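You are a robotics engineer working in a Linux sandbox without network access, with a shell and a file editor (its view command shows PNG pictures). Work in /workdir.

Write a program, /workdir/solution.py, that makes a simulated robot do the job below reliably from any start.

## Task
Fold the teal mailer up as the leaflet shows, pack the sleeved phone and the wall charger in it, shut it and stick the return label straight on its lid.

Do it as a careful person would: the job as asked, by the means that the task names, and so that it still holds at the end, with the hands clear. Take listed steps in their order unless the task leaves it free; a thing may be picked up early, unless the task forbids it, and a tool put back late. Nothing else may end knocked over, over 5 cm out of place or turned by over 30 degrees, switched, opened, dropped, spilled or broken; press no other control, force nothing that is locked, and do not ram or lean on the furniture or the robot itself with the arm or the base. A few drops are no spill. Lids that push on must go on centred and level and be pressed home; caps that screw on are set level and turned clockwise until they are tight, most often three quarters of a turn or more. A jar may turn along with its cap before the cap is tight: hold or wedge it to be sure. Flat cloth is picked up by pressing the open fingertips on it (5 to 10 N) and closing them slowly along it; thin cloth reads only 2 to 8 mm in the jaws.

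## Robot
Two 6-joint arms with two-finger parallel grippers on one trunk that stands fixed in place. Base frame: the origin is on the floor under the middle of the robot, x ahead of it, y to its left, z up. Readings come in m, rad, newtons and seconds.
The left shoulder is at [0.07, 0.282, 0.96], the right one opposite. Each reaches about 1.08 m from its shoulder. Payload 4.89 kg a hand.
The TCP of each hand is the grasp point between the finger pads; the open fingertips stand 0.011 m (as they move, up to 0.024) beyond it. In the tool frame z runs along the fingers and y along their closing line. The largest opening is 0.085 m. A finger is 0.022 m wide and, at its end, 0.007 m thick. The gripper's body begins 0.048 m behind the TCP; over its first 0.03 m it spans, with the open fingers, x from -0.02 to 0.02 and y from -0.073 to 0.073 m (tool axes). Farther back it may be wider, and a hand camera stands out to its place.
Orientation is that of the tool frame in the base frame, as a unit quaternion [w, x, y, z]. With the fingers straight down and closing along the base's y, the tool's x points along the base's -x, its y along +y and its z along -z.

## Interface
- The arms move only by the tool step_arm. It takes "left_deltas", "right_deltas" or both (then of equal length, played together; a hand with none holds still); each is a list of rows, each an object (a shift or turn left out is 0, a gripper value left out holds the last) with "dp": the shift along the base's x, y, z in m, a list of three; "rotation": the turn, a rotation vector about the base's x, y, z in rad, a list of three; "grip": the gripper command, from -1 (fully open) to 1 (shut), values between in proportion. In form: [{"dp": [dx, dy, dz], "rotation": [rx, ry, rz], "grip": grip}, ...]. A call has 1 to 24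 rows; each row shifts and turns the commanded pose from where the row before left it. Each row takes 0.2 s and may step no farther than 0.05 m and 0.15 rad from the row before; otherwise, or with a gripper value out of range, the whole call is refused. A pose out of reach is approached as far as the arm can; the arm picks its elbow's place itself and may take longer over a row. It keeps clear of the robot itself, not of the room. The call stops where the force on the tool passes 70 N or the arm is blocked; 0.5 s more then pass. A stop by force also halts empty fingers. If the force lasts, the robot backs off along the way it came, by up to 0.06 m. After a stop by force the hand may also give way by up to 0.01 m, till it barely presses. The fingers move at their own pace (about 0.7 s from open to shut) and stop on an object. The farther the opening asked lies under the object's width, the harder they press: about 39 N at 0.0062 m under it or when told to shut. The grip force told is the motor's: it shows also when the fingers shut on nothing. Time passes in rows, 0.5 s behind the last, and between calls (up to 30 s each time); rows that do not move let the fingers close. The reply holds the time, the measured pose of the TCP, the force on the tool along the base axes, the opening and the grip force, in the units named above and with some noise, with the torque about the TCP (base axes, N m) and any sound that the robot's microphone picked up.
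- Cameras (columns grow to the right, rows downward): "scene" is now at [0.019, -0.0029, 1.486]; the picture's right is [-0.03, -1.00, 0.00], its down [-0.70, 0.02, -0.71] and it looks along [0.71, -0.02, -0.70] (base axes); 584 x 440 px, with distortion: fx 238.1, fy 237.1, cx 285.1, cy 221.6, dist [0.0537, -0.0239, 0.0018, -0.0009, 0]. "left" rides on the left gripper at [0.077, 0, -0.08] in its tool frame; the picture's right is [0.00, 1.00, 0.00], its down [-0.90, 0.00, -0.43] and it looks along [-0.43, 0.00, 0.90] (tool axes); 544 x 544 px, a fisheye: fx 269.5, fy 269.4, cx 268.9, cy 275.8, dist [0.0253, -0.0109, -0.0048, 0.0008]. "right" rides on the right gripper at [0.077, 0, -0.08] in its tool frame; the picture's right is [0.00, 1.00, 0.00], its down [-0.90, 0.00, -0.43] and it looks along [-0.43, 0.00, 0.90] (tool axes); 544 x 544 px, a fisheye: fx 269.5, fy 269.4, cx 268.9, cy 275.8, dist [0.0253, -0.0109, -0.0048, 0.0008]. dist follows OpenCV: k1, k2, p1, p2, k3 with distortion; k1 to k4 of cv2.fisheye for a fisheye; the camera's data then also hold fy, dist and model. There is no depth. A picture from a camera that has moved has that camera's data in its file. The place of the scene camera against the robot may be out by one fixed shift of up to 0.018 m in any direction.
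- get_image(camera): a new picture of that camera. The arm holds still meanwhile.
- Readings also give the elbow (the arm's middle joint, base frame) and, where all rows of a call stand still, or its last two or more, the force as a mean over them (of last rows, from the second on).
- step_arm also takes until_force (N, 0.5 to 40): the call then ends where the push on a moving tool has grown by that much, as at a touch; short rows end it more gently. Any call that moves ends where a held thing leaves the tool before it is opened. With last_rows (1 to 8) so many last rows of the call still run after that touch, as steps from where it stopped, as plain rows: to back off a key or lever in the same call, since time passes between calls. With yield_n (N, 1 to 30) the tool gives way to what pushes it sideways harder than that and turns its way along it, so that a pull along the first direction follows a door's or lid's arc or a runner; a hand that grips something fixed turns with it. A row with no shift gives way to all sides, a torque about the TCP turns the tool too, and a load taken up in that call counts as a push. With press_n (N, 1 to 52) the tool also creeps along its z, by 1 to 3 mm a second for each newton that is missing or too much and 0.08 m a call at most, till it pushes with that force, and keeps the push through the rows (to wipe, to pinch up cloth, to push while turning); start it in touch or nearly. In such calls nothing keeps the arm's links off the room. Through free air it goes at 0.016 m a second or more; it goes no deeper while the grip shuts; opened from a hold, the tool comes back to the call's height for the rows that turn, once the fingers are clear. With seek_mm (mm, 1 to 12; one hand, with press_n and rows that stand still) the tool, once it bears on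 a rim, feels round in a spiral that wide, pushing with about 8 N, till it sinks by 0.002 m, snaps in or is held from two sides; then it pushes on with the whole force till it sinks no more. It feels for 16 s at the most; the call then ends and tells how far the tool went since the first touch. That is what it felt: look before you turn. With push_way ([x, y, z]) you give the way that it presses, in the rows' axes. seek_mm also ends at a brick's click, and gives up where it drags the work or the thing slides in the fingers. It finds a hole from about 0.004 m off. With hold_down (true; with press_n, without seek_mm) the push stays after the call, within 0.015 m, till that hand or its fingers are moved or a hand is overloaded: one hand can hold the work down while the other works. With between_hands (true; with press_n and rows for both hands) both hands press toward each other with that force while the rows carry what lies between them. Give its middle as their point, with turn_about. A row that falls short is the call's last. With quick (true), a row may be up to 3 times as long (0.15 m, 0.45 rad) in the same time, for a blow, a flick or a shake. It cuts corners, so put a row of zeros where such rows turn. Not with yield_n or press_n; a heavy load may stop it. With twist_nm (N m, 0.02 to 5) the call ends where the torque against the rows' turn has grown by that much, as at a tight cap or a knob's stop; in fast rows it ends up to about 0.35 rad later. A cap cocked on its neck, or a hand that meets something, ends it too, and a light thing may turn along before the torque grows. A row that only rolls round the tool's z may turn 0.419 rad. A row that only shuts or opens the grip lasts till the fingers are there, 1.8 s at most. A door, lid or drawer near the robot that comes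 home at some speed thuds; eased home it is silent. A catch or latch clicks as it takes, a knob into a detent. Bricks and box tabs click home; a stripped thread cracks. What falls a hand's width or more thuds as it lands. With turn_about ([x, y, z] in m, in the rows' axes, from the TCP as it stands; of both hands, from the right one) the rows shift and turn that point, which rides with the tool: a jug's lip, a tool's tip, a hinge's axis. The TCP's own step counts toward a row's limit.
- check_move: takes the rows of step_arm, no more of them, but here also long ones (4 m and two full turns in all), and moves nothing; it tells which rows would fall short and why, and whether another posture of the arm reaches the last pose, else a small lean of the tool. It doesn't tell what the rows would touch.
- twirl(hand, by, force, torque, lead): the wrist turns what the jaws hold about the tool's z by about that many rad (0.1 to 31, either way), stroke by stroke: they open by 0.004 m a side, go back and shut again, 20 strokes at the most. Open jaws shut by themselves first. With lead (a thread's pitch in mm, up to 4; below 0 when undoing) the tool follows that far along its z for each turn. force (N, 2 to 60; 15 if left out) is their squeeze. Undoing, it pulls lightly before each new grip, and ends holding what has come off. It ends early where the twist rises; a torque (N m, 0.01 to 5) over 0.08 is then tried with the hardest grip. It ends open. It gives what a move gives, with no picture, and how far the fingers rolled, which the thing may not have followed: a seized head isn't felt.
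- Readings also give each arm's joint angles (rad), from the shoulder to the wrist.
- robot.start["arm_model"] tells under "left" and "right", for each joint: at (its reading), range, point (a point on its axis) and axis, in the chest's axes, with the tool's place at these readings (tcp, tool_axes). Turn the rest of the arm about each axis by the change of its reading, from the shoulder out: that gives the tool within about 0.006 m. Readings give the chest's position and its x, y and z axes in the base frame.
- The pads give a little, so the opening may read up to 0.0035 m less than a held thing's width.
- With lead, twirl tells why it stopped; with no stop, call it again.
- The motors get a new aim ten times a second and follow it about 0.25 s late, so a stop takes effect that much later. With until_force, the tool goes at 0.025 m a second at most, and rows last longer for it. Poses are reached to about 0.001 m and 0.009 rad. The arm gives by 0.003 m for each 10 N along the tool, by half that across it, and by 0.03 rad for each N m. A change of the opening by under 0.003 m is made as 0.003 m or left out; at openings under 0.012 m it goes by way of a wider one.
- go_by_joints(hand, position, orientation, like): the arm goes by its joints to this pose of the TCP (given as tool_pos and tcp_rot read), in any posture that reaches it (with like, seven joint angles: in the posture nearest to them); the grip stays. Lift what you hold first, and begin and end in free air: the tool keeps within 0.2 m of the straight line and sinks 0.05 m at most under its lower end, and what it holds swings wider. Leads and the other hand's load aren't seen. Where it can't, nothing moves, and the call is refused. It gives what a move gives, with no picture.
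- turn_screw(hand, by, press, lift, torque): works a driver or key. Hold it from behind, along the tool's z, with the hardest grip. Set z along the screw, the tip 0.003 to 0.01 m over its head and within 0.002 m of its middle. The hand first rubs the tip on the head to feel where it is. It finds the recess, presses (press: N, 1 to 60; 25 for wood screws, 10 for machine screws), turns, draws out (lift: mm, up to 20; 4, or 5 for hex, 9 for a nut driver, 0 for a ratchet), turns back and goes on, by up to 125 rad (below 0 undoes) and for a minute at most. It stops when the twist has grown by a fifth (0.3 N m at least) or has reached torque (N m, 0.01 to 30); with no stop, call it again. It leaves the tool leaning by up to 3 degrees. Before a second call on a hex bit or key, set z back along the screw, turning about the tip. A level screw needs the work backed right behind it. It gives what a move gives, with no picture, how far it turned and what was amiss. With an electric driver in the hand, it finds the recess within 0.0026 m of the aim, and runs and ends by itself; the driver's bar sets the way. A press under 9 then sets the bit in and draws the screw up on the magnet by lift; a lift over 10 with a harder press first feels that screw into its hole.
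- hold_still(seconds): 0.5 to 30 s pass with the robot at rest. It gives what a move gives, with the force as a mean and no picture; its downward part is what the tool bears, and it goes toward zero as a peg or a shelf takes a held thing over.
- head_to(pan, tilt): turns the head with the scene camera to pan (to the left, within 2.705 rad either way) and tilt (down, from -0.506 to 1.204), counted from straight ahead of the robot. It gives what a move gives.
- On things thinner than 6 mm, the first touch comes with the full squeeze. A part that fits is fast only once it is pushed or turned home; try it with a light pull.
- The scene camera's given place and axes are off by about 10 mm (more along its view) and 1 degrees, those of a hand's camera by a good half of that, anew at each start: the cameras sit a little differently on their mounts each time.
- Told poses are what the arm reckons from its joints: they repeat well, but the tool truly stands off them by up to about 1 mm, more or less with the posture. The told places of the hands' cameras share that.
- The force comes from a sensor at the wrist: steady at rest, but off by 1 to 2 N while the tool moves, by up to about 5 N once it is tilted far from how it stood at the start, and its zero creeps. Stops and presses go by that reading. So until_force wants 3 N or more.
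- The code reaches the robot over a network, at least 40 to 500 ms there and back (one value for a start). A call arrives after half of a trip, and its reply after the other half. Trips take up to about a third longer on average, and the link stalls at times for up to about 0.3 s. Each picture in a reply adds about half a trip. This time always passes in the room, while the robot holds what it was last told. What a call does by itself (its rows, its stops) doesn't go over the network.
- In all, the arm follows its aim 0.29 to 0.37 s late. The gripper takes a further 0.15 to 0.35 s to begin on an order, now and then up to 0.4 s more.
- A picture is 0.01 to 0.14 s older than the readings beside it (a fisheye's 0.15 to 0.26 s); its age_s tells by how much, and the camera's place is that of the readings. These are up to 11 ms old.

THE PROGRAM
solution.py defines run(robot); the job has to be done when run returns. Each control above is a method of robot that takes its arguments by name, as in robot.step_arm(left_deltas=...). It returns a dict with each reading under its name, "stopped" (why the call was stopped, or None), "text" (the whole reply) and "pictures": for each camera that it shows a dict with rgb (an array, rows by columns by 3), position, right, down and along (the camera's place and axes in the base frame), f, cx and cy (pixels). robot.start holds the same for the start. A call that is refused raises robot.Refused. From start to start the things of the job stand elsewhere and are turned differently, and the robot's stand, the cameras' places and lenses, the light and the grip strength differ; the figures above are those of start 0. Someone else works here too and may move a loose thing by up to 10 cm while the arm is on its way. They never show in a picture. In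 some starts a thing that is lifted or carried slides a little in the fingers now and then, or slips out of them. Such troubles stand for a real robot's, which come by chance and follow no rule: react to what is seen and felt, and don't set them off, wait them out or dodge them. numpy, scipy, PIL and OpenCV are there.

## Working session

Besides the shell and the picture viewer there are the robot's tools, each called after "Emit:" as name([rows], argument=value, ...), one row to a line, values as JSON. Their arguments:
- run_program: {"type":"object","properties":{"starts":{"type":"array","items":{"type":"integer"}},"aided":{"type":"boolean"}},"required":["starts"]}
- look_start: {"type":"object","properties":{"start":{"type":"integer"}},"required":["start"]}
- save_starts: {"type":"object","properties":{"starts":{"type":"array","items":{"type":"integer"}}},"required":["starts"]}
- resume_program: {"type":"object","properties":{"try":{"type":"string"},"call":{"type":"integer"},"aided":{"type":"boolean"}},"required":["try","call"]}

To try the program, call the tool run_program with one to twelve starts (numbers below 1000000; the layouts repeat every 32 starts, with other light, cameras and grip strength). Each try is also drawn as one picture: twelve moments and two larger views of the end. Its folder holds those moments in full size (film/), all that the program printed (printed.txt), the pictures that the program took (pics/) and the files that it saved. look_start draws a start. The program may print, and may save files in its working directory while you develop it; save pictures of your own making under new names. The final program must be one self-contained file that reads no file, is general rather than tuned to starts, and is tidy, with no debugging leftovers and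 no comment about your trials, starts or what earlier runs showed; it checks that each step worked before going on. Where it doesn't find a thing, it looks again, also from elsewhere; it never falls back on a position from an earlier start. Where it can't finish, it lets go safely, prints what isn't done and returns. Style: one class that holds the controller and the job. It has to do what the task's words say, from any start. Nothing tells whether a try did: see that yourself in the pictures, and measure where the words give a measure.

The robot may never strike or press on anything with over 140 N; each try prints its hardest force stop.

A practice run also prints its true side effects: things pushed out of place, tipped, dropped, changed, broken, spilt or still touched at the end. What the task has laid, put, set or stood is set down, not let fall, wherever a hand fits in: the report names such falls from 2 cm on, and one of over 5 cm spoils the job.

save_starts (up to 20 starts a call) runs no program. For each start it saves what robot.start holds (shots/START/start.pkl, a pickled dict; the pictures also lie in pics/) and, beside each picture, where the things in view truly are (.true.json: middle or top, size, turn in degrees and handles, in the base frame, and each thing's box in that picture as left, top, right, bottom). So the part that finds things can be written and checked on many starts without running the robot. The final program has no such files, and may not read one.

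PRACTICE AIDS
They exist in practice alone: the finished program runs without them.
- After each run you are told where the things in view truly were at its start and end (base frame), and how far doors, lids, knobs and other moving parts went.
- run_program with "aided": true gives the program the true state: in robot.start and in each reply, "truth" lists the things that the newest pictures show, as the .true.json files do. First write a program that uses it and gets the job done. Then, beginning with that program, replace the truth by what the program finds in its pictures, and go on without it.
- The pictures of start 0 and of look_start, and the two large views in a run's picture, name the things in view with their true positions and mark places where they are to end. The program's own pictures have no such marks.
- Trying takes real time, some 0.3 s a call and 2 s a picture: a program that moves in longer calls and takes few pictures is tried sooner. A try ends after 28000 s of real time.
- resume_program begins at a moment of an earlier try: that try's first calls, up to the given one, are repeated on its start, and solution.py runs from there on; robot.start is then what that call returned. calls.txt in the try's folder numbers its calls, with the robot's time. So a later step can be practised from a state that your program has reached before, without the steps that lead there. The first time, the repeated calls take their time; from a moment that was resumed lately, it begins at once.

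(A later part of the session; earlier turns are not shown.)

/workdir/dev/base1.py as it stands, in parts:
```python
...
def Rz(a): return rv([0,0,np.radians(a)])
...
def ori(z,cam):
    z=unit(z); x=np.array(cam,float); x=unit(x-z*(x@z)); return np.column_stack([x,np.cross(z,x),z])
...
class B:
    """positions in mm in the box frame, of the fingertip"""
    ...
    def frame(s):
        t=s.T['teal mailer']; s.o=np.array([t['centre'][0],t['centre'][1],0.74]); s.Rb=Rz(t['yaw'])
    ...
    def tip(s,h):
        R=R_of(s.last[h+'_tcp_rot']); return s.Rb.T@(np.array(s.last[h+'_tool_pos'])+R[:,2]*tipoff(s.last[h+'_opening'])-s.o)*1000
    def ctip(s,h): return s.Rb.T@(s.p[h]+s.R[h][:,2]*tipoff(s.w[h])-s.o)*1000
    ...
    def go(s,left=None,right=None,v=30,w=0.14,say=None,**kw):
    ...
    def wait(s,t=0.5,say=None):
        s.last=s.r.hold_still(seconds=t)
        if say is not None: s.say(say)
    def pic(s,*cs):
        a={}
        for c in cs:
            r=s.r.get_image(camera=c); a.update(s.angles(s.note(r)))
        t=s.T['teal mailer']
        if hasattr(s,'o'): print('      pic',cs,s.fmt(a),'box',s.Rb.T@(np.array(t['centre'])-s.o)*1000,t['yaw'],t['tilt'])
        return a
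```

```bash
cd /workdir; cat dev/base1.py > solution.py; cat >> solution.py <<'EOF'
def run(robot):
    b=B(robot)
    RL=ori([0.55,0.1,-1],[-1,0,0]); RR=ori([0,0,-1],[0,-1,0]); X=-20
    b.go(left=[((X,25,150),RL,0),((X,25,14),)],right=[((X+60,-128,150),RR,0),((X,-128,5),)],v=45)
    b.go(left=[((X,25,6),),(None,)],right=[((X,-124,0),),(None,)],v=5,say='in')
    b.go(left=[(None,)]*4,press_n=25,hold_down=True,push_way=[0,0,-1],say='hold')
    Z=[(None,)]*2
    b.go(right=[((X,-116,0),)]+Z,v=5,say='in')
    arc=lambda a:((X,-52.5-57.5*np.cos(np.radians(a))-11+5,57.5*np.sin(np.radians(a))),)
    b.go(right=[arc(a) for a in (3,6,10)]+Z,say='arc')
    b.go(right=[arc(a) for a in (15,20,25)]+Z,say='arc')
    b.go(right=[arc(a) for a in (30,35,40,45)]+Z,say='arc')
    b.go(right=[((X,-128,40),)]+Z,v=15,say='free')
    if b.T['teal mailer front wall']['now']<5: return
    X=55
    def at(a,z):
        return ((X,-52.5-11-1.5/np.sin(np.radians(a))-(z-1.5)/np.tan(np.radians(a)),z),)
    for a,z in ((90,20),(90,10),(120,25),(150,20),(168,12)):
        if a==90 and z==20: way=[((X,-128,1),),((X,-100,1),),((X,-70,20),)]
        elif a==90: way=[((X,-100,10),)]
        else: way=[((X,-90,z+10),),at(a-10,z+10)]
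        b.go(right=way+[at(a,z)]+Z,v=15,say=f'at {a} {z}')
        b.go(right=[((X,-100,50),),((X,-120,50),)]+Z,v=20,say='free')
    b.wait(6,say='w')
EOF
```

```text
(no output)
```

Emit:
run_program(starts=[0], aided=true)

```text
start 0: the program ran to its end; ended at 16 s after 8 calls; force stops 0; side effects: rp box is still touched; picture: runs/013_start0/film.png
truly, at the start (base frame, m): teal mailer middle [0.759, -0.109, 0.741], turned -109.0 degrees; sleeved phone middle [0.713, 0.157, 0.748], turned 75.0 degrees; teal mailer inside top [0.763, -0.111, 0.743], turned -109.0 degrees; wall charger middle [0.907, 0.265, 0.751], turned -97.0 degrees; return label middle [0.878, 0.15, 0.793], turned -120.0 degrees; teal mailer right front ear middle [0.648, -0.186, 0.741], turned to -0.0 degrees (shut 90.0, open 0.0); teal mailer right inner wall middle [0.701, -0.281, 0.741], turned to 0.0 degrees (shut 90.0, open 0.0); teal mailer right wall top middle [0.711, -0.251, 0.741], turned to 0.0 degrees (shut 90.0, open 0.0); teal mailer right outer wall middle [0.721, -0.221, 0.741], turned to -0.0 degrees (shut 90.0, open 0.0); orange silicone pad middle [0.707, 0.423, 0.753], turned -90.0 degrees; teal mailer right back ear middle [0.8, -0.237, 0.741], turned to 0.0 degrees (shut 90.0, open 0.0); teal mailer front wall middle [0.682, -0.083, 0.741], turned to 0.0 degrees (shut 90.0, open 0.0); pressure plate middle [0.795, 0.423, 0.755], turned -90.0 degrees; grey press parts mat middle [0.811, 0.423, 0.745], turned -90.0 degrees; brass thumb nut middle [0.717, 0.524, 0.748], turned -90.0 degrees; teal mailer back wall middle [0.836, -0.135, 0.741], turned to -0.0 degrees (shut 90.0, open 0.0)
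truly, at the end (base frame, m): teal mailer middle [0.761, -0.11, 0.741], turned -109.0 degrees; sleeved phone middle [0.713, 0.157, 0.748], turned 75.0 degrees; teal mailer inside top [0.765, -0.111, 0.743], turned -109.0 degrees; wall charger middle [0.907, 0.265, 0.751], turned -97.0 degrees; return label middle [0.878, 0.15, 0.793], turned -120.0 degrees; teal mailer back wall middle [0.839, -0.136, 0.742], turned to 0.0 degrees (shut 90.0, open 0.0); teal mailer front wall middle [0.684, -0.084, 0.742], turned to 0.5 degrees (shut 90.0, open 0.0); teal mailer left outer wall middle [0.799, 0.002, 0.742], turned to 0.0 degrees (shut 90.0, open 0.0); teal mailer left back ear middle [0.871, -0.033, 0.742], turned to 0.1 degrees (shut 90.0, open 0.0); teal mailer left front ear middle [0.72, 0.018, 0.742], turned to 0.0 degrees (shut 90.0, open 0.0); teal mailer left wall top middle [0.809, 0.032, 0.742], turned to -0.0 degrees (shut 90.0, open 0.0); teal mailer lid middle [0.914, -0.161, 0.742], turned to -0.0 degrees (shut 90.0, open 0.0); teal mailer right front ear middle [0.651, -0.187, 0.742], turned to 0.0 degrees (shut 90.0, open 0.0); teal mailer left inner wall middle [0.819, 0.063, 0.742], turned to -0.0 degrees (shut 90.0, open 0.0); teal mailer right outer wall middle [0.724, -0.221, 0.742], turned to 0.1 degrees (shut 90.0, open 0.0); teal mailer right back ear middle [0.803, -0.237, 0.742], turned to 0.0 degrees (shut 90.0, open 0.0)
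truly, parts that move: teal mailer right front ear turns from 90 (shut) to 0 (open) degrees: -0 at the start, -0 to -0 on the way, 0 at the end; teal mailer right inner wall turns from 90 (shut) to 0 (open) degrees: 0 at the start, 0 to 0 on the way, 0 at the end; teal mailer right wall top turns from 90 (shut) to 0 (open) degrees: 0 at the start, 0 to 0 on the way, 0 at the end; teal mailer right outer wall turns from 90 (shut) to 0 (open) degrees: -0 at the start, -0 to 0.1 on the way, 0.1 at the end; teal mailer right back ear turns from 90 (shut) to 0 (open) degrees: 0 at the start, 0 to 0 on the way, 0 at the end; teal mailer front wall turns from 90 (shut) to 0 (open) degrees: 0 at the start, 0 to 0.5 on the way, 0.5 at the end; teal mailer back wall turns from 90 (shut) to 0 (open) degrees: -0 at the start, -0 to -0 on the way, 0 at the end; teal mailer left outer wall turns from 90 (shut) to 0 (open) degrees: -0 at the start, -0 to -0 on the way, 0 at the end
   6.0 in l:[-20.6  24.8   8.1] F[ 0.5 -1.5  4.7] w0.0 r:[ -20.4 -124.6   -0.2] F[-0.4  0.4  0.8] w0.0 
   7.5 hold l:[-20.6  24.8   7.6] F[ 0.8 -8.6 24.9] w0.0 r:[ -19.9 -125.1   -0.2] F[-0.2  0.5  0.4] w0.0 
   9.1 in l:[-21.2  26.1   7.5] F[ 0.2 -4.  23.8] w0.0 r:[ -20.2 -119.6    0.6] F[ 1.3 -6.1  2.6] w0.0 
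  10.8 arc l:[-21.4  26.6   7.5] F[ 0.4 -2.9 23.9] w0.0 r:[ -20.1 -115.8   10.1] F[-0.4  0.2  0.5] w0.0 F=0.5
  12.6 arc l:[-21.4  26.6   7.5] F[ 0.2 -2.9 23.7] w0.0 r:[ -20.  -111.1   24.7] F[-0.1  0.7  0.1] w0.0 F=0.5
  14.5 arc l:[-21.4  26.6   7.5] F[ 0.5 -2.7 23.9] w0.0 r:[ -19.6 -100.    40.7] F[-0.4  0.5 -0.6] w0.0 F=0.5
  16.1 free l:[-21.4  26.6   7.5] F[ 0.2 -2.8 23.8] w0.0 r:[ -20.1 -128.8   39.8] F[-0.3  1.2  0.7] w0.0 F=0.5
```

```bash
cd /workdir; cat dev/base1.py > solution.py; cat >> solution.py <<'EOF'
def run(robot):
    b=B(robot)
    X=-25;Z=[(None,)]*2
    b.go(left=[(None,)]*2,press_n=45,hold_down=True,push_way=[0,0,-1],say='hold')
    RR=ori([0,0.04,-1],[0,-1,0])
    b.go(right=[((X,-124,0.2),RR),((X,-109,0.2),)]+Z,v=5,say='in')
    arc=lambda a:((X,-52.5-57.5*np.cos(np.radians(a))-11+12-a/6,57.5*np.sin(np.radians(a))),)
    b.go(right=[arc(a) for a in (2,4)]+Z,say='arc')
    b.go(right=[arc(a) for a in (7,10)]+Z,say='arc')
    if b.T['teal mailer front wall']['now']<3: return
    b.go(right=[arc(a) for a in (15,20,25)]+Z,say='arc')
    b.go(right=[arc(a) for a in (30,35,40,45)]+Z,say='arc')
    b.go(right=[((X,-128,40),)]+Z,v=15,say='free')
    if b.T['teal mailer front wall']['now']<5: return
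    X=55
    def at(a,z):
        return ((X,-50.5-11-1.5/np.sin(np.radians(a))-(z-1.5)/np.tan(np.radians(a)),z),)
    for a,z in ((90,20),(90,10),(120,25),(150,20),(168,12)):
        if a==90 and z==20: way=[((X,-128,1),),((X,-100,1),),((X,-70,20),)]
        elif a==90: way=[((X,-100,10),)]
        else: way=[((X,-90,z+10),),at(a-10,z+10)]
        b.go(right=way+[at(a,z)]+Z,v=15,say=f'at {a} {z}')
        b.go(right=[((X,-100,50),),((X,-120,50),)]+Z,v=20,say='free')
    b.wait(6,say='w')
EOF
```

```text
(no output)
```

Emit:
resume_program(try="runs/013_start0", call=3, aided=true)

```text
start 0: the program ran to its end; ended at 20 s after 7 calls; force stops 0; side effects: rp box is still touched; picture: runs/014_start0/film.png
truly, at the start (base frame, m): teal mailer middle [0.759, -0.109, 0.741], turned -109.0 degrees; sleeved phone middle [0.713, 0.157, 0.748], turned 75.0 degrees; teal mailer inside top [0.763, -0.111, 0.743], turned -109.0 degrees; wall charger middle [0.907, 0.265, 0.751], turned -97.0 degrees; return label middle [0.878, 0.15, 0.793], turned -120.0 degrees; teal mailer right front ear middle [0.648, -0.186, 0.741], turned to -0.0 degrees (shut 90.0, open 0.0); teal mailer right inner wall middle [0.701, -0.281, 0.741], turned to 0.0 degrees (shut 90.0, open 0.0); teal mailer right wall top middle [0.711, -0.251, 0.741], turned to 0.0 degrees (shut 90.0, open 0.0); teal mailer right outer wall middle [0.721, -0.221, 0.741], turned to -0.0 degrees (shut 90.0, open 0.0); orange silicone pad middle [0.707, 0.423, 0.753], turned -90.0 degrees; teal mailer right back ear middle [0.8, -0.237, 0.741], turned to 0.0 degrees (shut 90.0, open 0.0); teal mailer front wall middle [0.682, -0.083, 0.741], turned to 0.0 degrees (shut 90.0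, open 0.0); pressure plate middle [0.795, 0.423, 0.755], turned -90.0 degrees; grey press parts mat middle [0.811, 0.423, 0.745], turned -90.0 degrees; brass thumb nut middle [0.717, 0.524, 0.748], turned -90.0 degrees; teal mailer back wall middle [0.836, -0.135, 0.741], turned to -0.0 degrees (shut 90.0, open 0.0)
truly, at the end (base frame, m): teal mailer middle [0.766, -0.111, 0.741], turned -108.0 degrees; sleeved phone middle [0.713, 0.157, 0.748], turned 75.0 degrees; teal mailer inside top [0.77, -0.112, 0.743], turned -108.0 degrees; wall charger middle [0.907, 0.265, 0.751], turned -97.0 degrees; return label middle [0.878, 0.15, 0.793], turned -120.0 degrees; teal mailer back wall middle [0.844, -0.136, 0.742], turned to 0.0 degrees (shut 90.0, open 0.0); teal mailer front wall middle [0.689, -0.085, 0.742], turned to 0.0 degrees (shut 90.0, open 0.0); teal mailer left outer wall middle [0.804, 0.001, 0.742], turned to 0.1 degrees (shut 90.0, open 0.0); teal mailer left back ear middle [0.877, -0.034, 0.742], turned to 0.1 degrees (shut 90.0, open 0.0); teal mailer left front ear middle [0.725, 0.017, 0.742], turned to 0.0 degrees (shut 90.0, open 0.0); teal mailer left wall top middle [0.814, 0.032, 0.742], turned to 0.0 degrees (shut 90.0, open 0.0); teal mailer lid middle [0.92, -0.162, 0.742], turned to -0.0 degrees (shut 90.0, open 0.0); teal mailer left inner wall middle [0.824, 0.062, 0.742], turned to -0.0 degrees (shut 90.0, open 0.0); teal mailer right outer wall middle [0.729, -0.222, 0.742], turned to 0.1 degrees (shut 90.0, open 0.0); teal mailer right back ear middle [0.808, -0.238, 0.742], turned to 0.1 degrees (shut 90.0, open 0.0); teal mailer right front ear middle [0.656, -0.188, 0.742], turned to 0.0 degrees (shut 90.0, open 0.0)
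truly, parts that move: teal mailer right front ear turns from 90 (shut) to 0 (open) degrees: -0 at the start, -0 to -0 on the way, 0 at the end; teal mailer right inner wall turns from 90 (shut) to 0 (open) degrees: 0 at the start, 0 to 0 on the way, 0 at the end; teal mailer right wall top turns from 90 (shut) to 0 (open) degrees: 0 at the start, 0 to 0 on the way, 0 at the end; teal mailer right outer wall turns from 90 (shut) to 0 (open) degrees: -0 at the start, -0 to 0.1 on the way, 0.1 at the end; teal mailer right back ear turns from 90 (shut) to 0 (open) degrees: 0 at the start, 0 to 0.1 on the way, 0.1 at the end; teal mailer front wall turns from 90 (shut) to 0 (open) degrees: 0 at the start, 0 to 8.4 on the way, 0 at the end; teal mailer back wall turns from 90 (shut) to 0 (open) degrees: -0 at the start, -0 to -0 on the way, 0 at the end; teal mailer left outer wall turns from 90 (shut) to 0 (open) degrees: -0 at the start, -0 to 0.1 on the way, 0.1 at the end
   8.7 hold l:[-20.7  24.7   7.6] F[  1.1 -14.4  41.3] w0.0 r:[ -19.8 -125.6    0.2] F[-0.2  0.6  0.5] w0.0 
  10.8 in l:[-23.2  29.6   7.3] F[-2.2 -1.  43.1] w0.0 r:[ -25.7 -113.8    0.4] F[ -1.1 -10.9   0.2] w0.0 
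  12.3 arc l:[-23.2  29.6   7.3] F[-2.  -0.6 42.9] w0.0 r:[ -25.5 -113.7    3.8] F[ -1.1 -10.3  -0.7] w0.0 F=3.6
  13.9 arc l:[-23.2  29.7   7.3] F[-2.1 -0.9 43.1] w0.0 r:[ -25.4 -112.9    9.1] F[ 0.6 -7.8 -1.1] w0.0 F=8.4
  16.6 arc l:[-23.1  29.7   7.3] F[-2.  -1.  43.3] w0.0 r:[ -25.2 -107.2   24.4] F[-0.1  0.7 -0.1] w0.0 
  18.5 arc l:[-23.1  29.7   7.3] F[-1.9 -1.3 43.3] w0.0 r:[-25.4 -99.1  40.3] F[-0.8  0.7  0.2] w0.0 
  20.1 free l:[-23.1  29.7   7.3] F[-1.9 -1.2 43.3] w0.0 r:[ -24.9 -127.3   40.1] F[-0.3  1.5  0.7] w0.0
```

```bash
cd /workdir; cat dev/base1.py > solution.py; cat >> solution.py <<'EOF'
def run(robot):
    b=B(robot)
    X=-25;Z=[(None,)]*2
    b.go(left=[(None,)]*2,press_n=40,hold_down=True,push_way=[0,0,-1],say='hold')
    RR=ori([0,0.04,-1],[0,-1,0])
    b.go(right=[((X,-124,0.2),RR),((X,-111,0.2),)],v=5,say='in')
    b.p['right']=b.p['right']
    for i in range(3):
        t=b.ctip('right')
        b.go(right=[(t+[0,0,9],)],v=3,press_n=11,push_way=[0,1,0],say='lift')
    if b.T['teal mailer front wall']['now']<15: return
    b.wait(say='w')
    b.go(right=[((X,-128,40),)]+Z,v=10,say='free')
    if b.T['teal mailer front wall']['now']<5: return
    X=55; b.frame()
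    def at(a,z):
        return ((X,-52.5-11-1.5/np.sin(np.radians(a))-(z-1.5)/np.tan(np.radians(a)),z),)
    for a,z in ((90,20),(90,10),(120,25),(150,20),(168,12)):
        if a==90 and z==20: way=[((X,-128,1),),((X,-100,1),),((X,-70,20),)]
        elif a==90: way=[((X,-100,10),)]
        else: way=[((X,-90,z+10),),at(a-10,z+10)]
        b.go(right=way+[at(a,z)]+Z,v=15,say=f'at {a} {z}')
        b.go(right=[((X,-100,50),),((X,-120,50),)]+Z,v=20,say='free')
    b.wait(6,say='w')
EOF
```

```text
(no output)
```

Emit:
resume_program(try="runs/013_start0", call=3, aided=true)

```text
start 0: the program ran to its end; ended at 15 s after 5 calls; force stops 0; side effects: rp box is still touched; picture: runs/015_start0/film.png
truly, at the start (base frame, m): teal mailer middle [0.759, -0.109, 0.741], turned -109.0 degrees; sleeved phone middle [0.713, 0.157, 0.748], turned 75.0 degrees; teal mailer inside top [0.763, -0.111, 0.743], turned -109.0 degrees; wall charger middle [0.907, 0.265, 0.751], turned -97.0 degrees; return label middle [0.878, 0.15, 0.793], turned -120.0 degrees; teal mailer right front ear middle [0.648, -0.186, 0.741], turned to -0.0 degrees (shut 90.0, open 0.0); teal mailer right inner wall middle [0.701, -0.281, 0.741], turned to 0.0 degrees (shut 90.0, open 0.0); teal mailer right wall top middle [0.711, -0.251, 0.741], turned to 0.0 degrees (shut 90.0, open 0.0); teal mailer right outer wall middle [0.721, -0.221, 0.741], turned to -0.0 degrees (shut 90.0, open 0.0); orange silicone pad middle [0.707, 0.423, 0.753], turned -90.0 degrees; teal mailer right back ear middle [0.8, -0.237, 0.741], turned to 0.0 degrees (shut 90.0, open 0.0); teal mailer front wall middle [0.682, -0.083, 0.741], turned to 0.0 degrees (shut 90.0, open 0.0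); pressure plate middle [0.795, 0.423, 0.755], turned -90.0 degrees; grey press parts mat middle [0.811, 0.423, 0.745], turned -90.0 degrees; brass thumb nut middle [0.717, 0.524, 0.748], turned -90.0 degrees; teal mailer back wall middle [0.836, -0.135, 0.741], turned to -0.0 degrees (shut 90.0, open 0.0)
truly, at the end (base frame, m): teal mailer middle [0.765, -0.11, 0.741], turned -108.0 degrees; sleeved phone middle [0.713, 0.157, 0.748], turned 75.0 degrees; teal mailer inside top [0.768, -0.111, 0.743], turned -108.0 degrees; wall charger middle [0.907, 0.265, 0.751], turned -97.0 degrees; return label middle [0.878, 0.15, 0.793], turned -120.0 degrees; teal mailer front wall middle [0.687, -0.084, 0.742], turned to 0.1 degrees (shut 90.0, open 0.0); teal mailer back wall middle [0.842, -0.136, 0.742], turned to 0.0 degrees (shut 90.0, open 0.0); teal mailer left outer wall middle [0.802, 0.001, 0.742], turned to 0.0 degrees (shut 90.0, open 0.0); teal mailer left back ear middle [0.875, -0.033, 0.742], turned to 0.1 degrees (shut 90.0, open 0.0); teal mailer left front ear middle [0.723, 0.018, 0.742], turned to 0.1 degrees (shut 90.0, open 0.0); teal mailer left wall top middle [0.812, 0.032, 0.742], turned to -0.0 degrees (shut 90.0, open 0.0); teal mailer right front ear middle [0.654, -0.187, 0.742], turned to 0.0 degrees (shut 90.0, open 0.0); teal mailer lid middle [0.918, -0.161, 0.742], turned to -0.0 degrees (shut 90.0, open 0.0); teal mailer left inner wall middle [0.822, 0.062, 0.742], turned to -0.0 degrees (shut 90.0, open 0.0); teal mailer right outer wall middle [0.727, -0.222, 0.742], turned to 0.2 degrees (shut 90.0, open 0.0); teal mailer right back ear middle [0.806, -0.238, 0.742], turned to 0.0 degrees (shut 90.0, open 0.0)
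truly, parts that move: teal mailer right front ear turns from 90 (shut) to 0 (open) degrees: -0 at the start, -0 to -0 on the way, 0 at the end; teal mailer right inner wall turns from 90 (shut) to 0 (open) degrees: 0 at the start, 0 to 0 on the way, 0 at the end; teal mailer right wall top turns from 90 (shut) to 0 (open) degrees: 0 at the start, 0 to 0 on the way, 0 at the end; teal mailer right outer wall turns from 90 (shut) to 0 (open) degrees: -0 at the start, -0 to 0.2 on the way, 0.2 at the end; teal mailer right back ear turns from 90 (shut) to 0 (open) degrees: 0 at the start, 0 to 0 on the way, 0 at the end; teal mailer front wall turns from 90 (shut) to 0 (open) degrees: 0 at the start, 0 to 7.4 on the way, 0.1 at the end; teal mailer back wall turns from 90 (shut) to 0 (open) degrees: -0 at the start, -0 to -0 on the way, 0 at the end; teal mailer left outer wall turns from 90 (shut) to 0 (open) degrees: -0 at the start, -0 to -0 on the way, 0 at the end
   8.7 hold l:[-20.6  24.7   7.6] F[  1.  -13.3  37.7] w0.0 r:[ -19.8 -125.6    0.1] F[-0.2  0.6  0.5] w0.0 
  10.4 in l:[-22.7  28.4   7.4] F[-2.5 -1.7 38.1] w0.0 r:[ -25.6 -115.8    0.6] F[  0.3 -13.8   2.3] w0.0 
  11.9 lift l:[-22.7  28.5   7.4] F[-2.3 -1.7 37.9] w0.0 r:[ -25.6 -115.1    8.1] F[-1.2 -9.3 -0.4] w0.0 F=7.4
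  13.2 lift l:[-22.7  28.5   7.4] F[-2.2 -2.1 38.1] w0.0 r:[ -25.1 -110.    19.2] F[-0.3  0.3  0.5] w0.0 
  14.5 lift l:[-22.7  28.5   7.4] F[-2.1 -2.1 38. ] w0.0 r:[ -24.8 -100.    27.9] F[-0.4 -0.1  0.7] w0.0
```

```bash
cd /workdir; sed -i 's/press_n=40/press_n=50/; s/press_n=11/press_n=18/; s/((X,-111,0.2),)/((X,-107,-0.3),)/; s/t+\[0,0,9\])\],v=3/t+[0,0,9])],v=3/; s/t+\[0,0,9\]/t+[0,0,8]/' solution.py; grep -n 'press_n' solution.py
```

```text
90:    b.go(left=[(None,)]*2,press_n=50,hold_down=True,push_way=[0,0,-1],say='hold')
96:        b.go(right=[(t+[0,0,8],)],v=3,press_n=18,push_way=[0,1,0],say='lift')
```

Emit:
resume_program(try="runs/013_start0", call=3, aided=true)

```text
start 0: the program ran to its end; ended at 14 s after 5 calls; force stops 1, the hardest at 70 N; side effects: rp box is still touched; picture: runs/016_start0/film.png
truly, at the start (base frame, m): teal mailer middle [0.759, -0.109, 0.741], turned -109.0 degrees; sleeved phone middle [0.713, 0.157, 0.748], turned 75.0 degrees; teal mailer inside top [0.763, -0.111, 0.743], turned -109.0 degrees; wall charger middle [0.907, 0.265, 0.751], turned -97.0 degrees; return label middle [0.878, 0.15, 0.793], turned -120.0 degrees; teal mailer right front ear middle [0.648, -0.186, 0.741], turned to -0.0 degrees (shut 90.0, open 0.0); teal mailer right inner wall middle [0.701, -0.281, 0.741], turned to 0.0 degrees (shut 90.0, open 0.0); teal mailer right wall top middle [0.711, -0.251, 0.741], turned to 0.0 degrees (shut 90.0, open 0.0); teal mailer right outer wall middle [0.721, -0.221, 0.741], turned to -0.0 degrees (shut 90.0, open 0.0); orange silicone pad middle [0.707, 0.423, 0.753], turned -90.0 degrees; teal mailer right back ear middle [0.8, -0.237, 0.741], turned to 0.0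 degrees (shut 90.0, open 0.0); teal mailer front wall middle [0.682, -0.083, 0.741], turned to 0.0 degrees (shut 90.0, open 0.0); pressure plate middle [0.795, 0.423, 0.755], turned -90.0 degrees; grey press parts mat middle [0.811, 0.423, 0.745], turned -90.0 degrees; brass thumb nut middle [0.717, 0.524, 0.748], turned -90.0 degrees; teal mailer back wall middle [0.836, -0.135, 0.741], turned to -0.0 degrees (shut 90.0, open 0.0)
truly, at the end (base frame, m): teal mailer middle [0.776, -0.114, 0.741], turned -108.0 degrees; sleeved phone middle [0.713, 0.157, 0.748], turned 75.0 degrees; teal mailer inside top [0.78, -0.115, 0.743], turned -108.0 degrees; wall charger middle [0.907, 0.265, 0.751], turned -97.0 degrees; return label middle [0.878, 0.15, 0.793], turned -120.0 degrees; teal mailer front wall middle [0.699, -0.089, 0.742], turned to 1.3 degrees (shut 90.0, open 0.0); teal mailer back wall middle [0.853, -0.139, 0.742], turned to 0.0 degrees (shut 90.0, open 0.0); teal mailer left outer wall middle [0.812, -0.002, 0.742], turned to 0.0 degrees (shut 90.0, open 0.0); teal mailer left front ear middle [0.733, 0.013, 0.742], turned to 0.1 degrees (shut 90.0, open 0.0); teal mailer left back ear middle [0.886, -0.036, 0.742], turned to 0.1 degrees (shut 90.0, open 0.0); teal mailer left wall top middle [0.823, 0.028, 0.742], turned to 0.0 degrees (shut 90.0, open 0.0); teal mailer right front ear middle [0.666, -0.192, 0.742], turned to 0.0 degrees (shut 90.0, open 0.0); teal mailer left inner wall middle [0.832, 0.059, 0.742], turned to 0.0 degrees (shut 90.0, open 0.0); teal mailer lid middle [0.929, -0.164, 0.741], turned to -0.0 degrees (shut 90.0, open 0.0); teal mailer right outer wall middle [0.739, -0.226, 0.742], turned to 0.1 degrees (shut 90.0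, open 0.0); teal mailer right back ear middle [0.818, -0.241, 0.742], turned to 0.1 degrees (shut 90.0, open 0.0)
truly, parts that move: teal mailer right front ear turns from 90 (shut) to 0 (open) degrees: -0 at the start, -0 to -0 on the way, 0 at the end; teal mailer right inner wall turns from 90 (shut) to 0 (open) degrees: 0 at the start, 0 to 0 on the way, 0 at the end; teal mailer right wall top turns from 90 (shut) to 0 (open) degrees: 0 at the start, 0 to 0 on the way, 0 at the end; teal mailer right outer wall turns from 90 (shut) to 0 (open) degrees: -0 at the start, -0 to 0.2 on the way, 0.1 at the end; teal mailer right back ear turns from 90 (shut) to 0 (open) degrees: 0 at the start, 0 to 0.1 on the way, 0.1 at the end; teal mailer front wall turns from 90 (shut) to 0 (open) degrees: 0 at the start, 0 to 1.3 on the way, 1.3 at the end; teal mailer back wall turns from 90 (shut) to 0 (open) degrees: -0 at the start, -0 to -0 on the way, 0 at the end; teal mailer left outer wall turns from 90 (shut) to 0 (open) degrees: -0 at the start, -0 to 0.1 on the way, 0 at the end
   8.7 hold l:[-20.6  24.7   7.5] F[  1.1 -15.7  44.9] w0.0 r:[ -19.8 -125.7    0.2] F[-0.2  0.6  0.5] w0.0 
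   >> short right [ 6.4 -2.6 -1. ]
  10.6 in l:[-23.   29.8   7.5] F[-1.9 -3.1 49.7] w0.0 r:[ -25.4 -114.2    0.7] F[  0.1 -17.8   2.7] w0.0 
   >> stops so far: 1, the hardest at 70 N | stopped in row 3 (left hand): the force on the tool passed its limit at 70 N (the readings are from after the stop); the commanded
  11.6 lift l:[-23.9  31.6   8. ] F[ 1.2 -0.4  4.7] w0.0 r:[ -24.8 -111.3    0.8] F[-0.1 -0.6  0.8] w0.0 
   >> stops so far: 1, the hardest at 70 N
  13.0 lift l:[-23.5  32.9   8.1] F[0.8 1.2 4.6] w0.0 r:[-25.3 -99.7   7.6] F[0.1 0.1 0. ] w0.0 F=1.3
   >> stops so far: 1, the hardest at 70 N
  14.3 lift l:[-23.7  32.6   8.1] F[1.  0.5 4.3] w0.0 r:[-24.8 -83.2  16. ] F[-0.5  0.   0.7] w0.0 F=1.3
```

```bash
cd /workdir; cat dev/base1.py > solution.py; cat >> solution.py <<'EOF'
def run(robot):
    b=B(robot); Z=[(None,)]*2
    RR=ori([0,0,-1],[0,-1,0])
    b.go(right=[((0,0,100),RR,85),((0,0,6),)],v=45)
    b.go(right=[((0,0,1.5),)]+Z,v=5,say='down')
    tgt=b.Rb.T@(np.array([0.695,-0.11,0.74])-b.o)*1000
    b.go(right=[(tgt+[0,0,1.5],Rz(19)@RR)],v=12,press_n=8,say='drag')
    b.pic('right'); b.frame()
    if abs(b.o[0]-0.695)>0.012: return
    RL=ori([0.55,0.1,-1],[-1,0,0]); RW=ori([0,0.75,-0.66],[0,-1,0]); X=50
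    b.go(right=[((0,0,60),),((X,-135,40),RW,0),((X,-135,-20),)],left=[((-30,25,200),),((-30,25,100),RL,0),((-30,25,12),)],v=45)
    b.go(left=[((-30,25,3),)],right=[((X,-95,-20),)],v=15,say='in')
    b.go(right=[((X,-85,-10),)]+Z,v=8,say='up')
    b.go(right=[((X,-85,0),)]+Z,v=8,say='up')
    b.go(right=[((X,-85,12),)]+Z,v=8,say='up')
    b.go(right=[((X,-135,12),)]+Z,v=12,say='free')
EOF
```

```text
(no output)
```

Emit:
run_program(starts=[0], aided=true)

```text
start 0: the program ran to its end; ended at 6 s after 4 calls; force stops 0; side effects: rp box is still touched; picture: runs/017_start0/film.png
truly, at the start (base frame, m): teal mailer middle [0.759, -0.109, 0.741], turned -109.0 degrees; sleeved phone middle [0.713, 0.157, 0.748], turned 75.0 degrees; teal mailer inside top [0.763, -0.111, 0.743], turned -109.0 degrees; wall charger middle [0.907, 0.265, 0.751], turned -97.0 degrees; return label middle [0.878, 0.15, 0.793], turned -120.0 degrees; teal mailer right front ear middle [0.648, -0.186, 0.741], turned to -0.0 degrees (shut 90.0, open 0.0); teal mailer right inner wall middle [0.701, -0.281, 0.741], turned to 0.0 degrees (shut 90.0, open 0.0); teal mailer right wall top middle [0.711, -0.251, 0.741], turned to 0.0 degrees (shut 90.0, open 0.0); teal mailer right outer wall middle [0.721, -0.221, 0.741], turned to -0.0 degrees (shut 90.0, open 0.0); orange silicone pad middle [0.707, 0.423, 0.753], turned -90.0 degrees; teal mailer right back ear middle [0.8, -0.237, 0.741], turned to 0.0 degrees (shut 90.0, open 0.0); teal mailer front wall middle [0.682, -0.083, 0.741], turned to 0.0 degrees (shut 90.0, open 0.0); pressure plate middle [0.795, 0.423, 0.755], turned -90.0 degrees; grey press parts mat middle [0.811, 0.423, 0.745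], turned -90.0 degrees; brass thumb nut middle [0.717, 0.524, 0.748], turned -90.0 degrees; teal mailer back wall middle [0.836, -0.135, 0.741], turned to -0.0 degrees (shut 90.0, open 0.0)
truly, at the end (base frame, m): teal mailer middle [0.718, -0.109, 0.741], turned -103.0 degrees; sleeved phone middle [0.708, 0.158, 0.748], turned 70.0 degrees; teal mailer inside top [0.721, -0.11, 0.743], turned -103.0 degrees; wall charger middle [0.907, 0.265, 0.751], turned -97.0 degrees; return label middle [0.878, 0.15, 0.793], turned -120.0 degrees; teal mailer front wall middle [0.639, -0.09, 0.742], turned to 0.0 degrees (shut 90.0, open 0.0); teal mailer back wall middle [0.797, -0.128, 0.741], turned to -0.0 degrees (shut 90.0, open 0.0); teal mailer right outer wall middle [0.691, -0.223, 0.742], turned to 0.0 degrees (shut 90.0, open 0.0); teal mailer right front ear middle [0.615, -0.196, 0.742], turned to 0.0 degrees (shut 90.0, open 0.0); teal mailer left outer wall middle [0.744, 0.006, 0.742], turned to 0.0 degrees (shut 90.0, open 0.0); teal mailer left front ear middle [0.664, 0.014, 0.742], turned to 0.0 degrees (shut 90.0, open 0.0); teal mailer right back ear middle [0.771, -0.232, 0.742], turned to 0.0 degrees (shut 90.0, open 0.0); teal mailer right wall top middle [0.683, -0.255, 0.742], turned to -0.0 degrees (shut 90.0, open 0.0); teal mailer left back ear middle [0.82, -0.022, 0.742], turned to 0.0 degrees (shut 90.0, open 0.0); teal mailer left wall top middle [0.752, 0.037, 0.742], turned to 0.1 degrees (shut 90.0, open 0.0); teal mailer right inner wall middle [0.676, -0.286, 0.742], turned to -0.0 degrees (shut 90.0, open 0.0)
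truly, parts that move: teal mailer right front ear turns from 90 (shut) to 0 (open) degrees: -0 at the start, -0 to -0 on the way, 0 at the end; teal mailer right inner wall turns from 90 (shut) to 0 (open) degrees: 0 at the start, 0 to 0 on the way, -0 at the end; teal mailer right wall top turns from 90 (shut) to 0 (open) degrees: 0 at the start, 0 to 0 on the way, -0 at the end; teal mailer right outer wall turns from 90 (shut) to 0 (open) degrees: -0 at the start, -0 to -0 on the way, 0 at the end; teal mailer right back ear turns from 90 (shut) to 0 (open) degrees: 0 at the start, 0 to 0 on the way, 0 at the end; teal mailer front wall turns from 90 (shut) to 0 (open) degrees: 0 at the start, 0 to 0 on the way, 0 at the end; teal mailer back wall turns from 90 (shut) to 0 (open) degrees: -0 at the start, -0 to -0 on the way, -0 at the end; teal mailer left outer wall turns from 90 (shut) to 0 (open) degrees: -0 at the start, -0 to -0 on the way, 0 at the end
   4.2 down l:[-373.  -253.2  304.7] F[-0.4 -0.   0.2] w85.1 r:[-0.  -0.2  2.5] F[-0.8  0.4  3.1] w85.1 
   6.1 drag l:[-373.1 -253.3  304.7] F[-0.1  0.1  0.1] w85.1 r:[ 21.  -58.9   2.6] F[-2.7  3.1  6.7] w85.5 
      pic ('right',)  box [ 13.3 -38.8   1. ] -103.0 0
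```

```bash
cd /workdir; cat dev/base1.py > solution.py; cat >> solution.py <<'EOF'
def run(robot):
    b=B(robot); Z=[(None,)]*2
    RR=ori([0,0,-1],[0,-1,0])
    b.go(right=[(b.tip('right')+[0,0,8],),((0,0,10),RR,85),((0,0,1),)],v=15)
    tgt=b.Rb.T@(np.array([0.69,-0.12,0.74])-b.o)*1000
    b.go(right=[(tgt+[0,0,1],Rz(13)@RR)],v=4,press_n=20,say='drag')
    b.pic('right'); b.frame()
    RL=ori([0.55,0.1,-1],[-1,0,0]); RW=ori([0,0.75,-0.66],[0,-1,0]); X=50
    b.go(right=[((0,0,60),),((X,-135,40),RW,0),((X,-135,-20),)],left=[((-300,0,250),),((-200,25,200),RL,0),((-100,25,200),),((-30,25,100),RL,0),((-30,25,12),)],v=45)
    b.go(left=[((-30,25,3),)],right=[((X,-95,-20),)],v=15,say='in')
    b.go(right=[((X,-85,-10),)]+Z,v=8,say='up')
    b.go(right=[((X,-85,0),)]+Z,v=8,say='up')
    b.go(right=[((X,-85,12),)]+Z,v=8,say='up')
    b.go(right=[((X,-135,12),)]+Z,v=12,say='free')
EOF
```

```text
(no output)
```

Emit:
resume_program(try="runs/017_start0", call=3, aided=true)

```text
start 0: the program ran to its end; ended at 25 s after 10 calls; force stops 0; side effects: rp box is still touched; picture: runs/018_start0/film.png
truly, at the start (base frame, m): teal mailer middle [0.759, -0.109, 0.741], turned -109.0 degrees; sleeved phone middle [0.713, 0.157, 0.748], turned 75.0 degrees; teal mailer inside top [0.763, -0.111, 0.743], turned -109.0 degrees; wall charger middle [0.907, 0.265, 0.751], turned -97.0 degrees; return label middle [0.878, 0.15, 0.793], turned -120.0 degrees; teal mailer right front ear middle [0.648, -0.186, 0.741], turned to -0.0 degrees (shut 90.0, open 0.0); teal mailer right inner wall middle [0.701, -0.281, 0.741], turned to 0.0 degrees (shut 90.0, open 0.0); teal mailer right wall top middle [0.711, -0.251, 0.741], turned to 0.0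 degrees (shut 90.0, open 0.0); teal mailer right outer wall middle [0.721, -0.221, 0.741], turned to -0.0 degrees (shut 90.0, open 0.0); orange silicone pad middle [0.707, 0.423, 0.753], turned -90.0 degrees; teal mailer right back ear middle [0.8, -0.237, 0.741], turned to 0.0 degrees (shut 90.0, open 0.0); teal mailer front wall middle [0.682, -0.083, 0.741], turned to 0.0 degrees (shut 90.0, open 0.0); pressure plate middle [0.795, 0.423, 0.755], turned -90.0 degrees; grey press parts mat middle [0.811, 0.423, 0.745], turned -90.0 degrees; brass thumb nut middle [0.717, 0.524, 0.748], turned -90.0 degrees; teal mailer back wall middle [0.836, -0.135, 0.741], turned to -0.0 degrees (shut 90.0, open 0.0)
truly, at the end (base frame, m): teal mailer middle [0.702, -0.118, 0.741], turned -97.0 degrees; sleeved phone middle [0.696, 0.163, 0.748], turned 55.0 degrees; teal mailer inside top [0.706, -0.119, 0.743], turned -97.0 degrees; wall charger middle [0.907, 0.265, 0.751], turned -97.0 degrees; return label middle [0.878, 0.15, 0.793], turned -120.0 degrees; teal mailer back wall middle [0.784, -0.128, 0.742], turned to 0.0 degrees (shut 90.0, open 0.0); teal mailer left outer wall middle [0.717, -0.002, 0.742], turned to 0.6 degrees (shut 90.0, open 0.0); teal mailer left back ear middle [0.795, -0.021, 0.742], turned to 0.1 degrees (shut 90.0, open 0.0); teal mailer front wall middle [0.622, -0.108, 0.741], turned to -0.0 degrees (shut 90.0, open 0.0); teal mailer right front ear middle [0.61, -0.216, 0.742], turned to 0.0 degrees (shut 90.0, open 0.0); teal mailer left wall top middle [0.721, 0.03, 0.742], turned to 0.1 degrees (shut 90.0, open 0.0); teal mailer left front ear middle [0.636, -0.002, 0.742], turned to 0.0 degrees (shut 90.0, open 0.0); teal mailer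 left inner wall middle [0.724, 0.062, 0.743], turned to 0.1 degrees (shut 90.0, open 0.0); teal mailer lid middle [0.863, -0.138, 0.742], turned to 0.1 degrees (shut 90.0, open 0.0); teal mailer left lid wing middle [0.875, -0.04, 0.742], turned to 0.1 degrees (shut 90.0, open 0.0); teal mailer right back ear middle [0.769, -0.235, 0.742], turned to 0.0 degrees (shut 90.0, open 0.0)
truly, parts that move: teal mailer right front ear turns from 90 (shut) to 0 (open) degrees: -0 at the start, -0 to -0 on the way, 0 at the end; teal mailer right inner wall turns from 90 (shut) to 0 (open) degrees: 0 at the start, 0 to 0 on the way, -0 at the end; teal mailer right wall top turns from 90 (shut) to 0 (open) degrees: 0 at the start, 0 to 0 on the way, 0 at the end; teal mailer right outer wall turns from 90 (shut) to 0 (open) degrees: -0 at the start, -0 to -0 on the way, 0 at the end; teal mailer right back ear turns from 90 (shut) to 0 (open) degrees: 0 at the start, 0 to 0 on the way, 0 at the end; teal mailer front wall turns from 90 (shut) to 0 (open) degrees: 0 at the start, 0 to 13.6 on the way, -0 at the end; teal mailer back wall turns from 90 (shut) to 0 (open) degrees: -0 at the start, -0 to 8.5 on the way, 0 at the end; teal mailer left outer wall turns from 90 (shut) to 0 (open) degrees: -0 at the start, -0 to 1.7 on the way, 0.6 at the end
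  10.0 drag l:[-406.8 -173.1  304.8] F[-0.   0.1 -0.1] w85.1 r:[ 15.6 -22.5   1.2] F[-3.   6.4 17.1] w88.2 
      pic ('right',)  box [ 10.9 -16.    1. ] -100.0 0
   >> short right [4.2 1.8 9.7]
   >> short right [4.2 1.7 9.7]
  18.6 in l:[-30.   26.4   7.8] F[1.6 1.9 8.8] w0.0 r:[ 50.2 -95.6 -20. ] F[ 0.8 -3.2 -0.7] w0.0 F=5.1
  20.1 up l:[-30.   27.7   9.5] F[ 2.2  4.7 10.3] w0.0 r:[ 50.3 -86.  -10.3] F[ 1.1 -3.5 -0.2] w0.0 B=3.2 F=9.7 lO=0.5
  21.6 up l:[-30.3  27.5  10.7] F[ 0.4  4.1 13.2] w0.0 r:[ 50.1 -85.3   0.1] F[-1.2 -0.2 -4.2] w0.0 B=6.0 F=11.4 lO=1.3
  23.2 up l:[-30.7  27.9  11.7] F[ 0.4  3.6 15.5] w0.0 r:[ 50.1 -85.5  11.3] F[-0.7  0.1 -4.1] w0.0 B=8.5 F=13.6 lO=1.7
  25.3 free l:[-30.9  25.6   7.8] F[-1.4 -0.7  9.6] w0.0 r:[  50.4 -135.2   12.5] F[-0.3  1.3 -0.6] w0.0 lO=0.6
```

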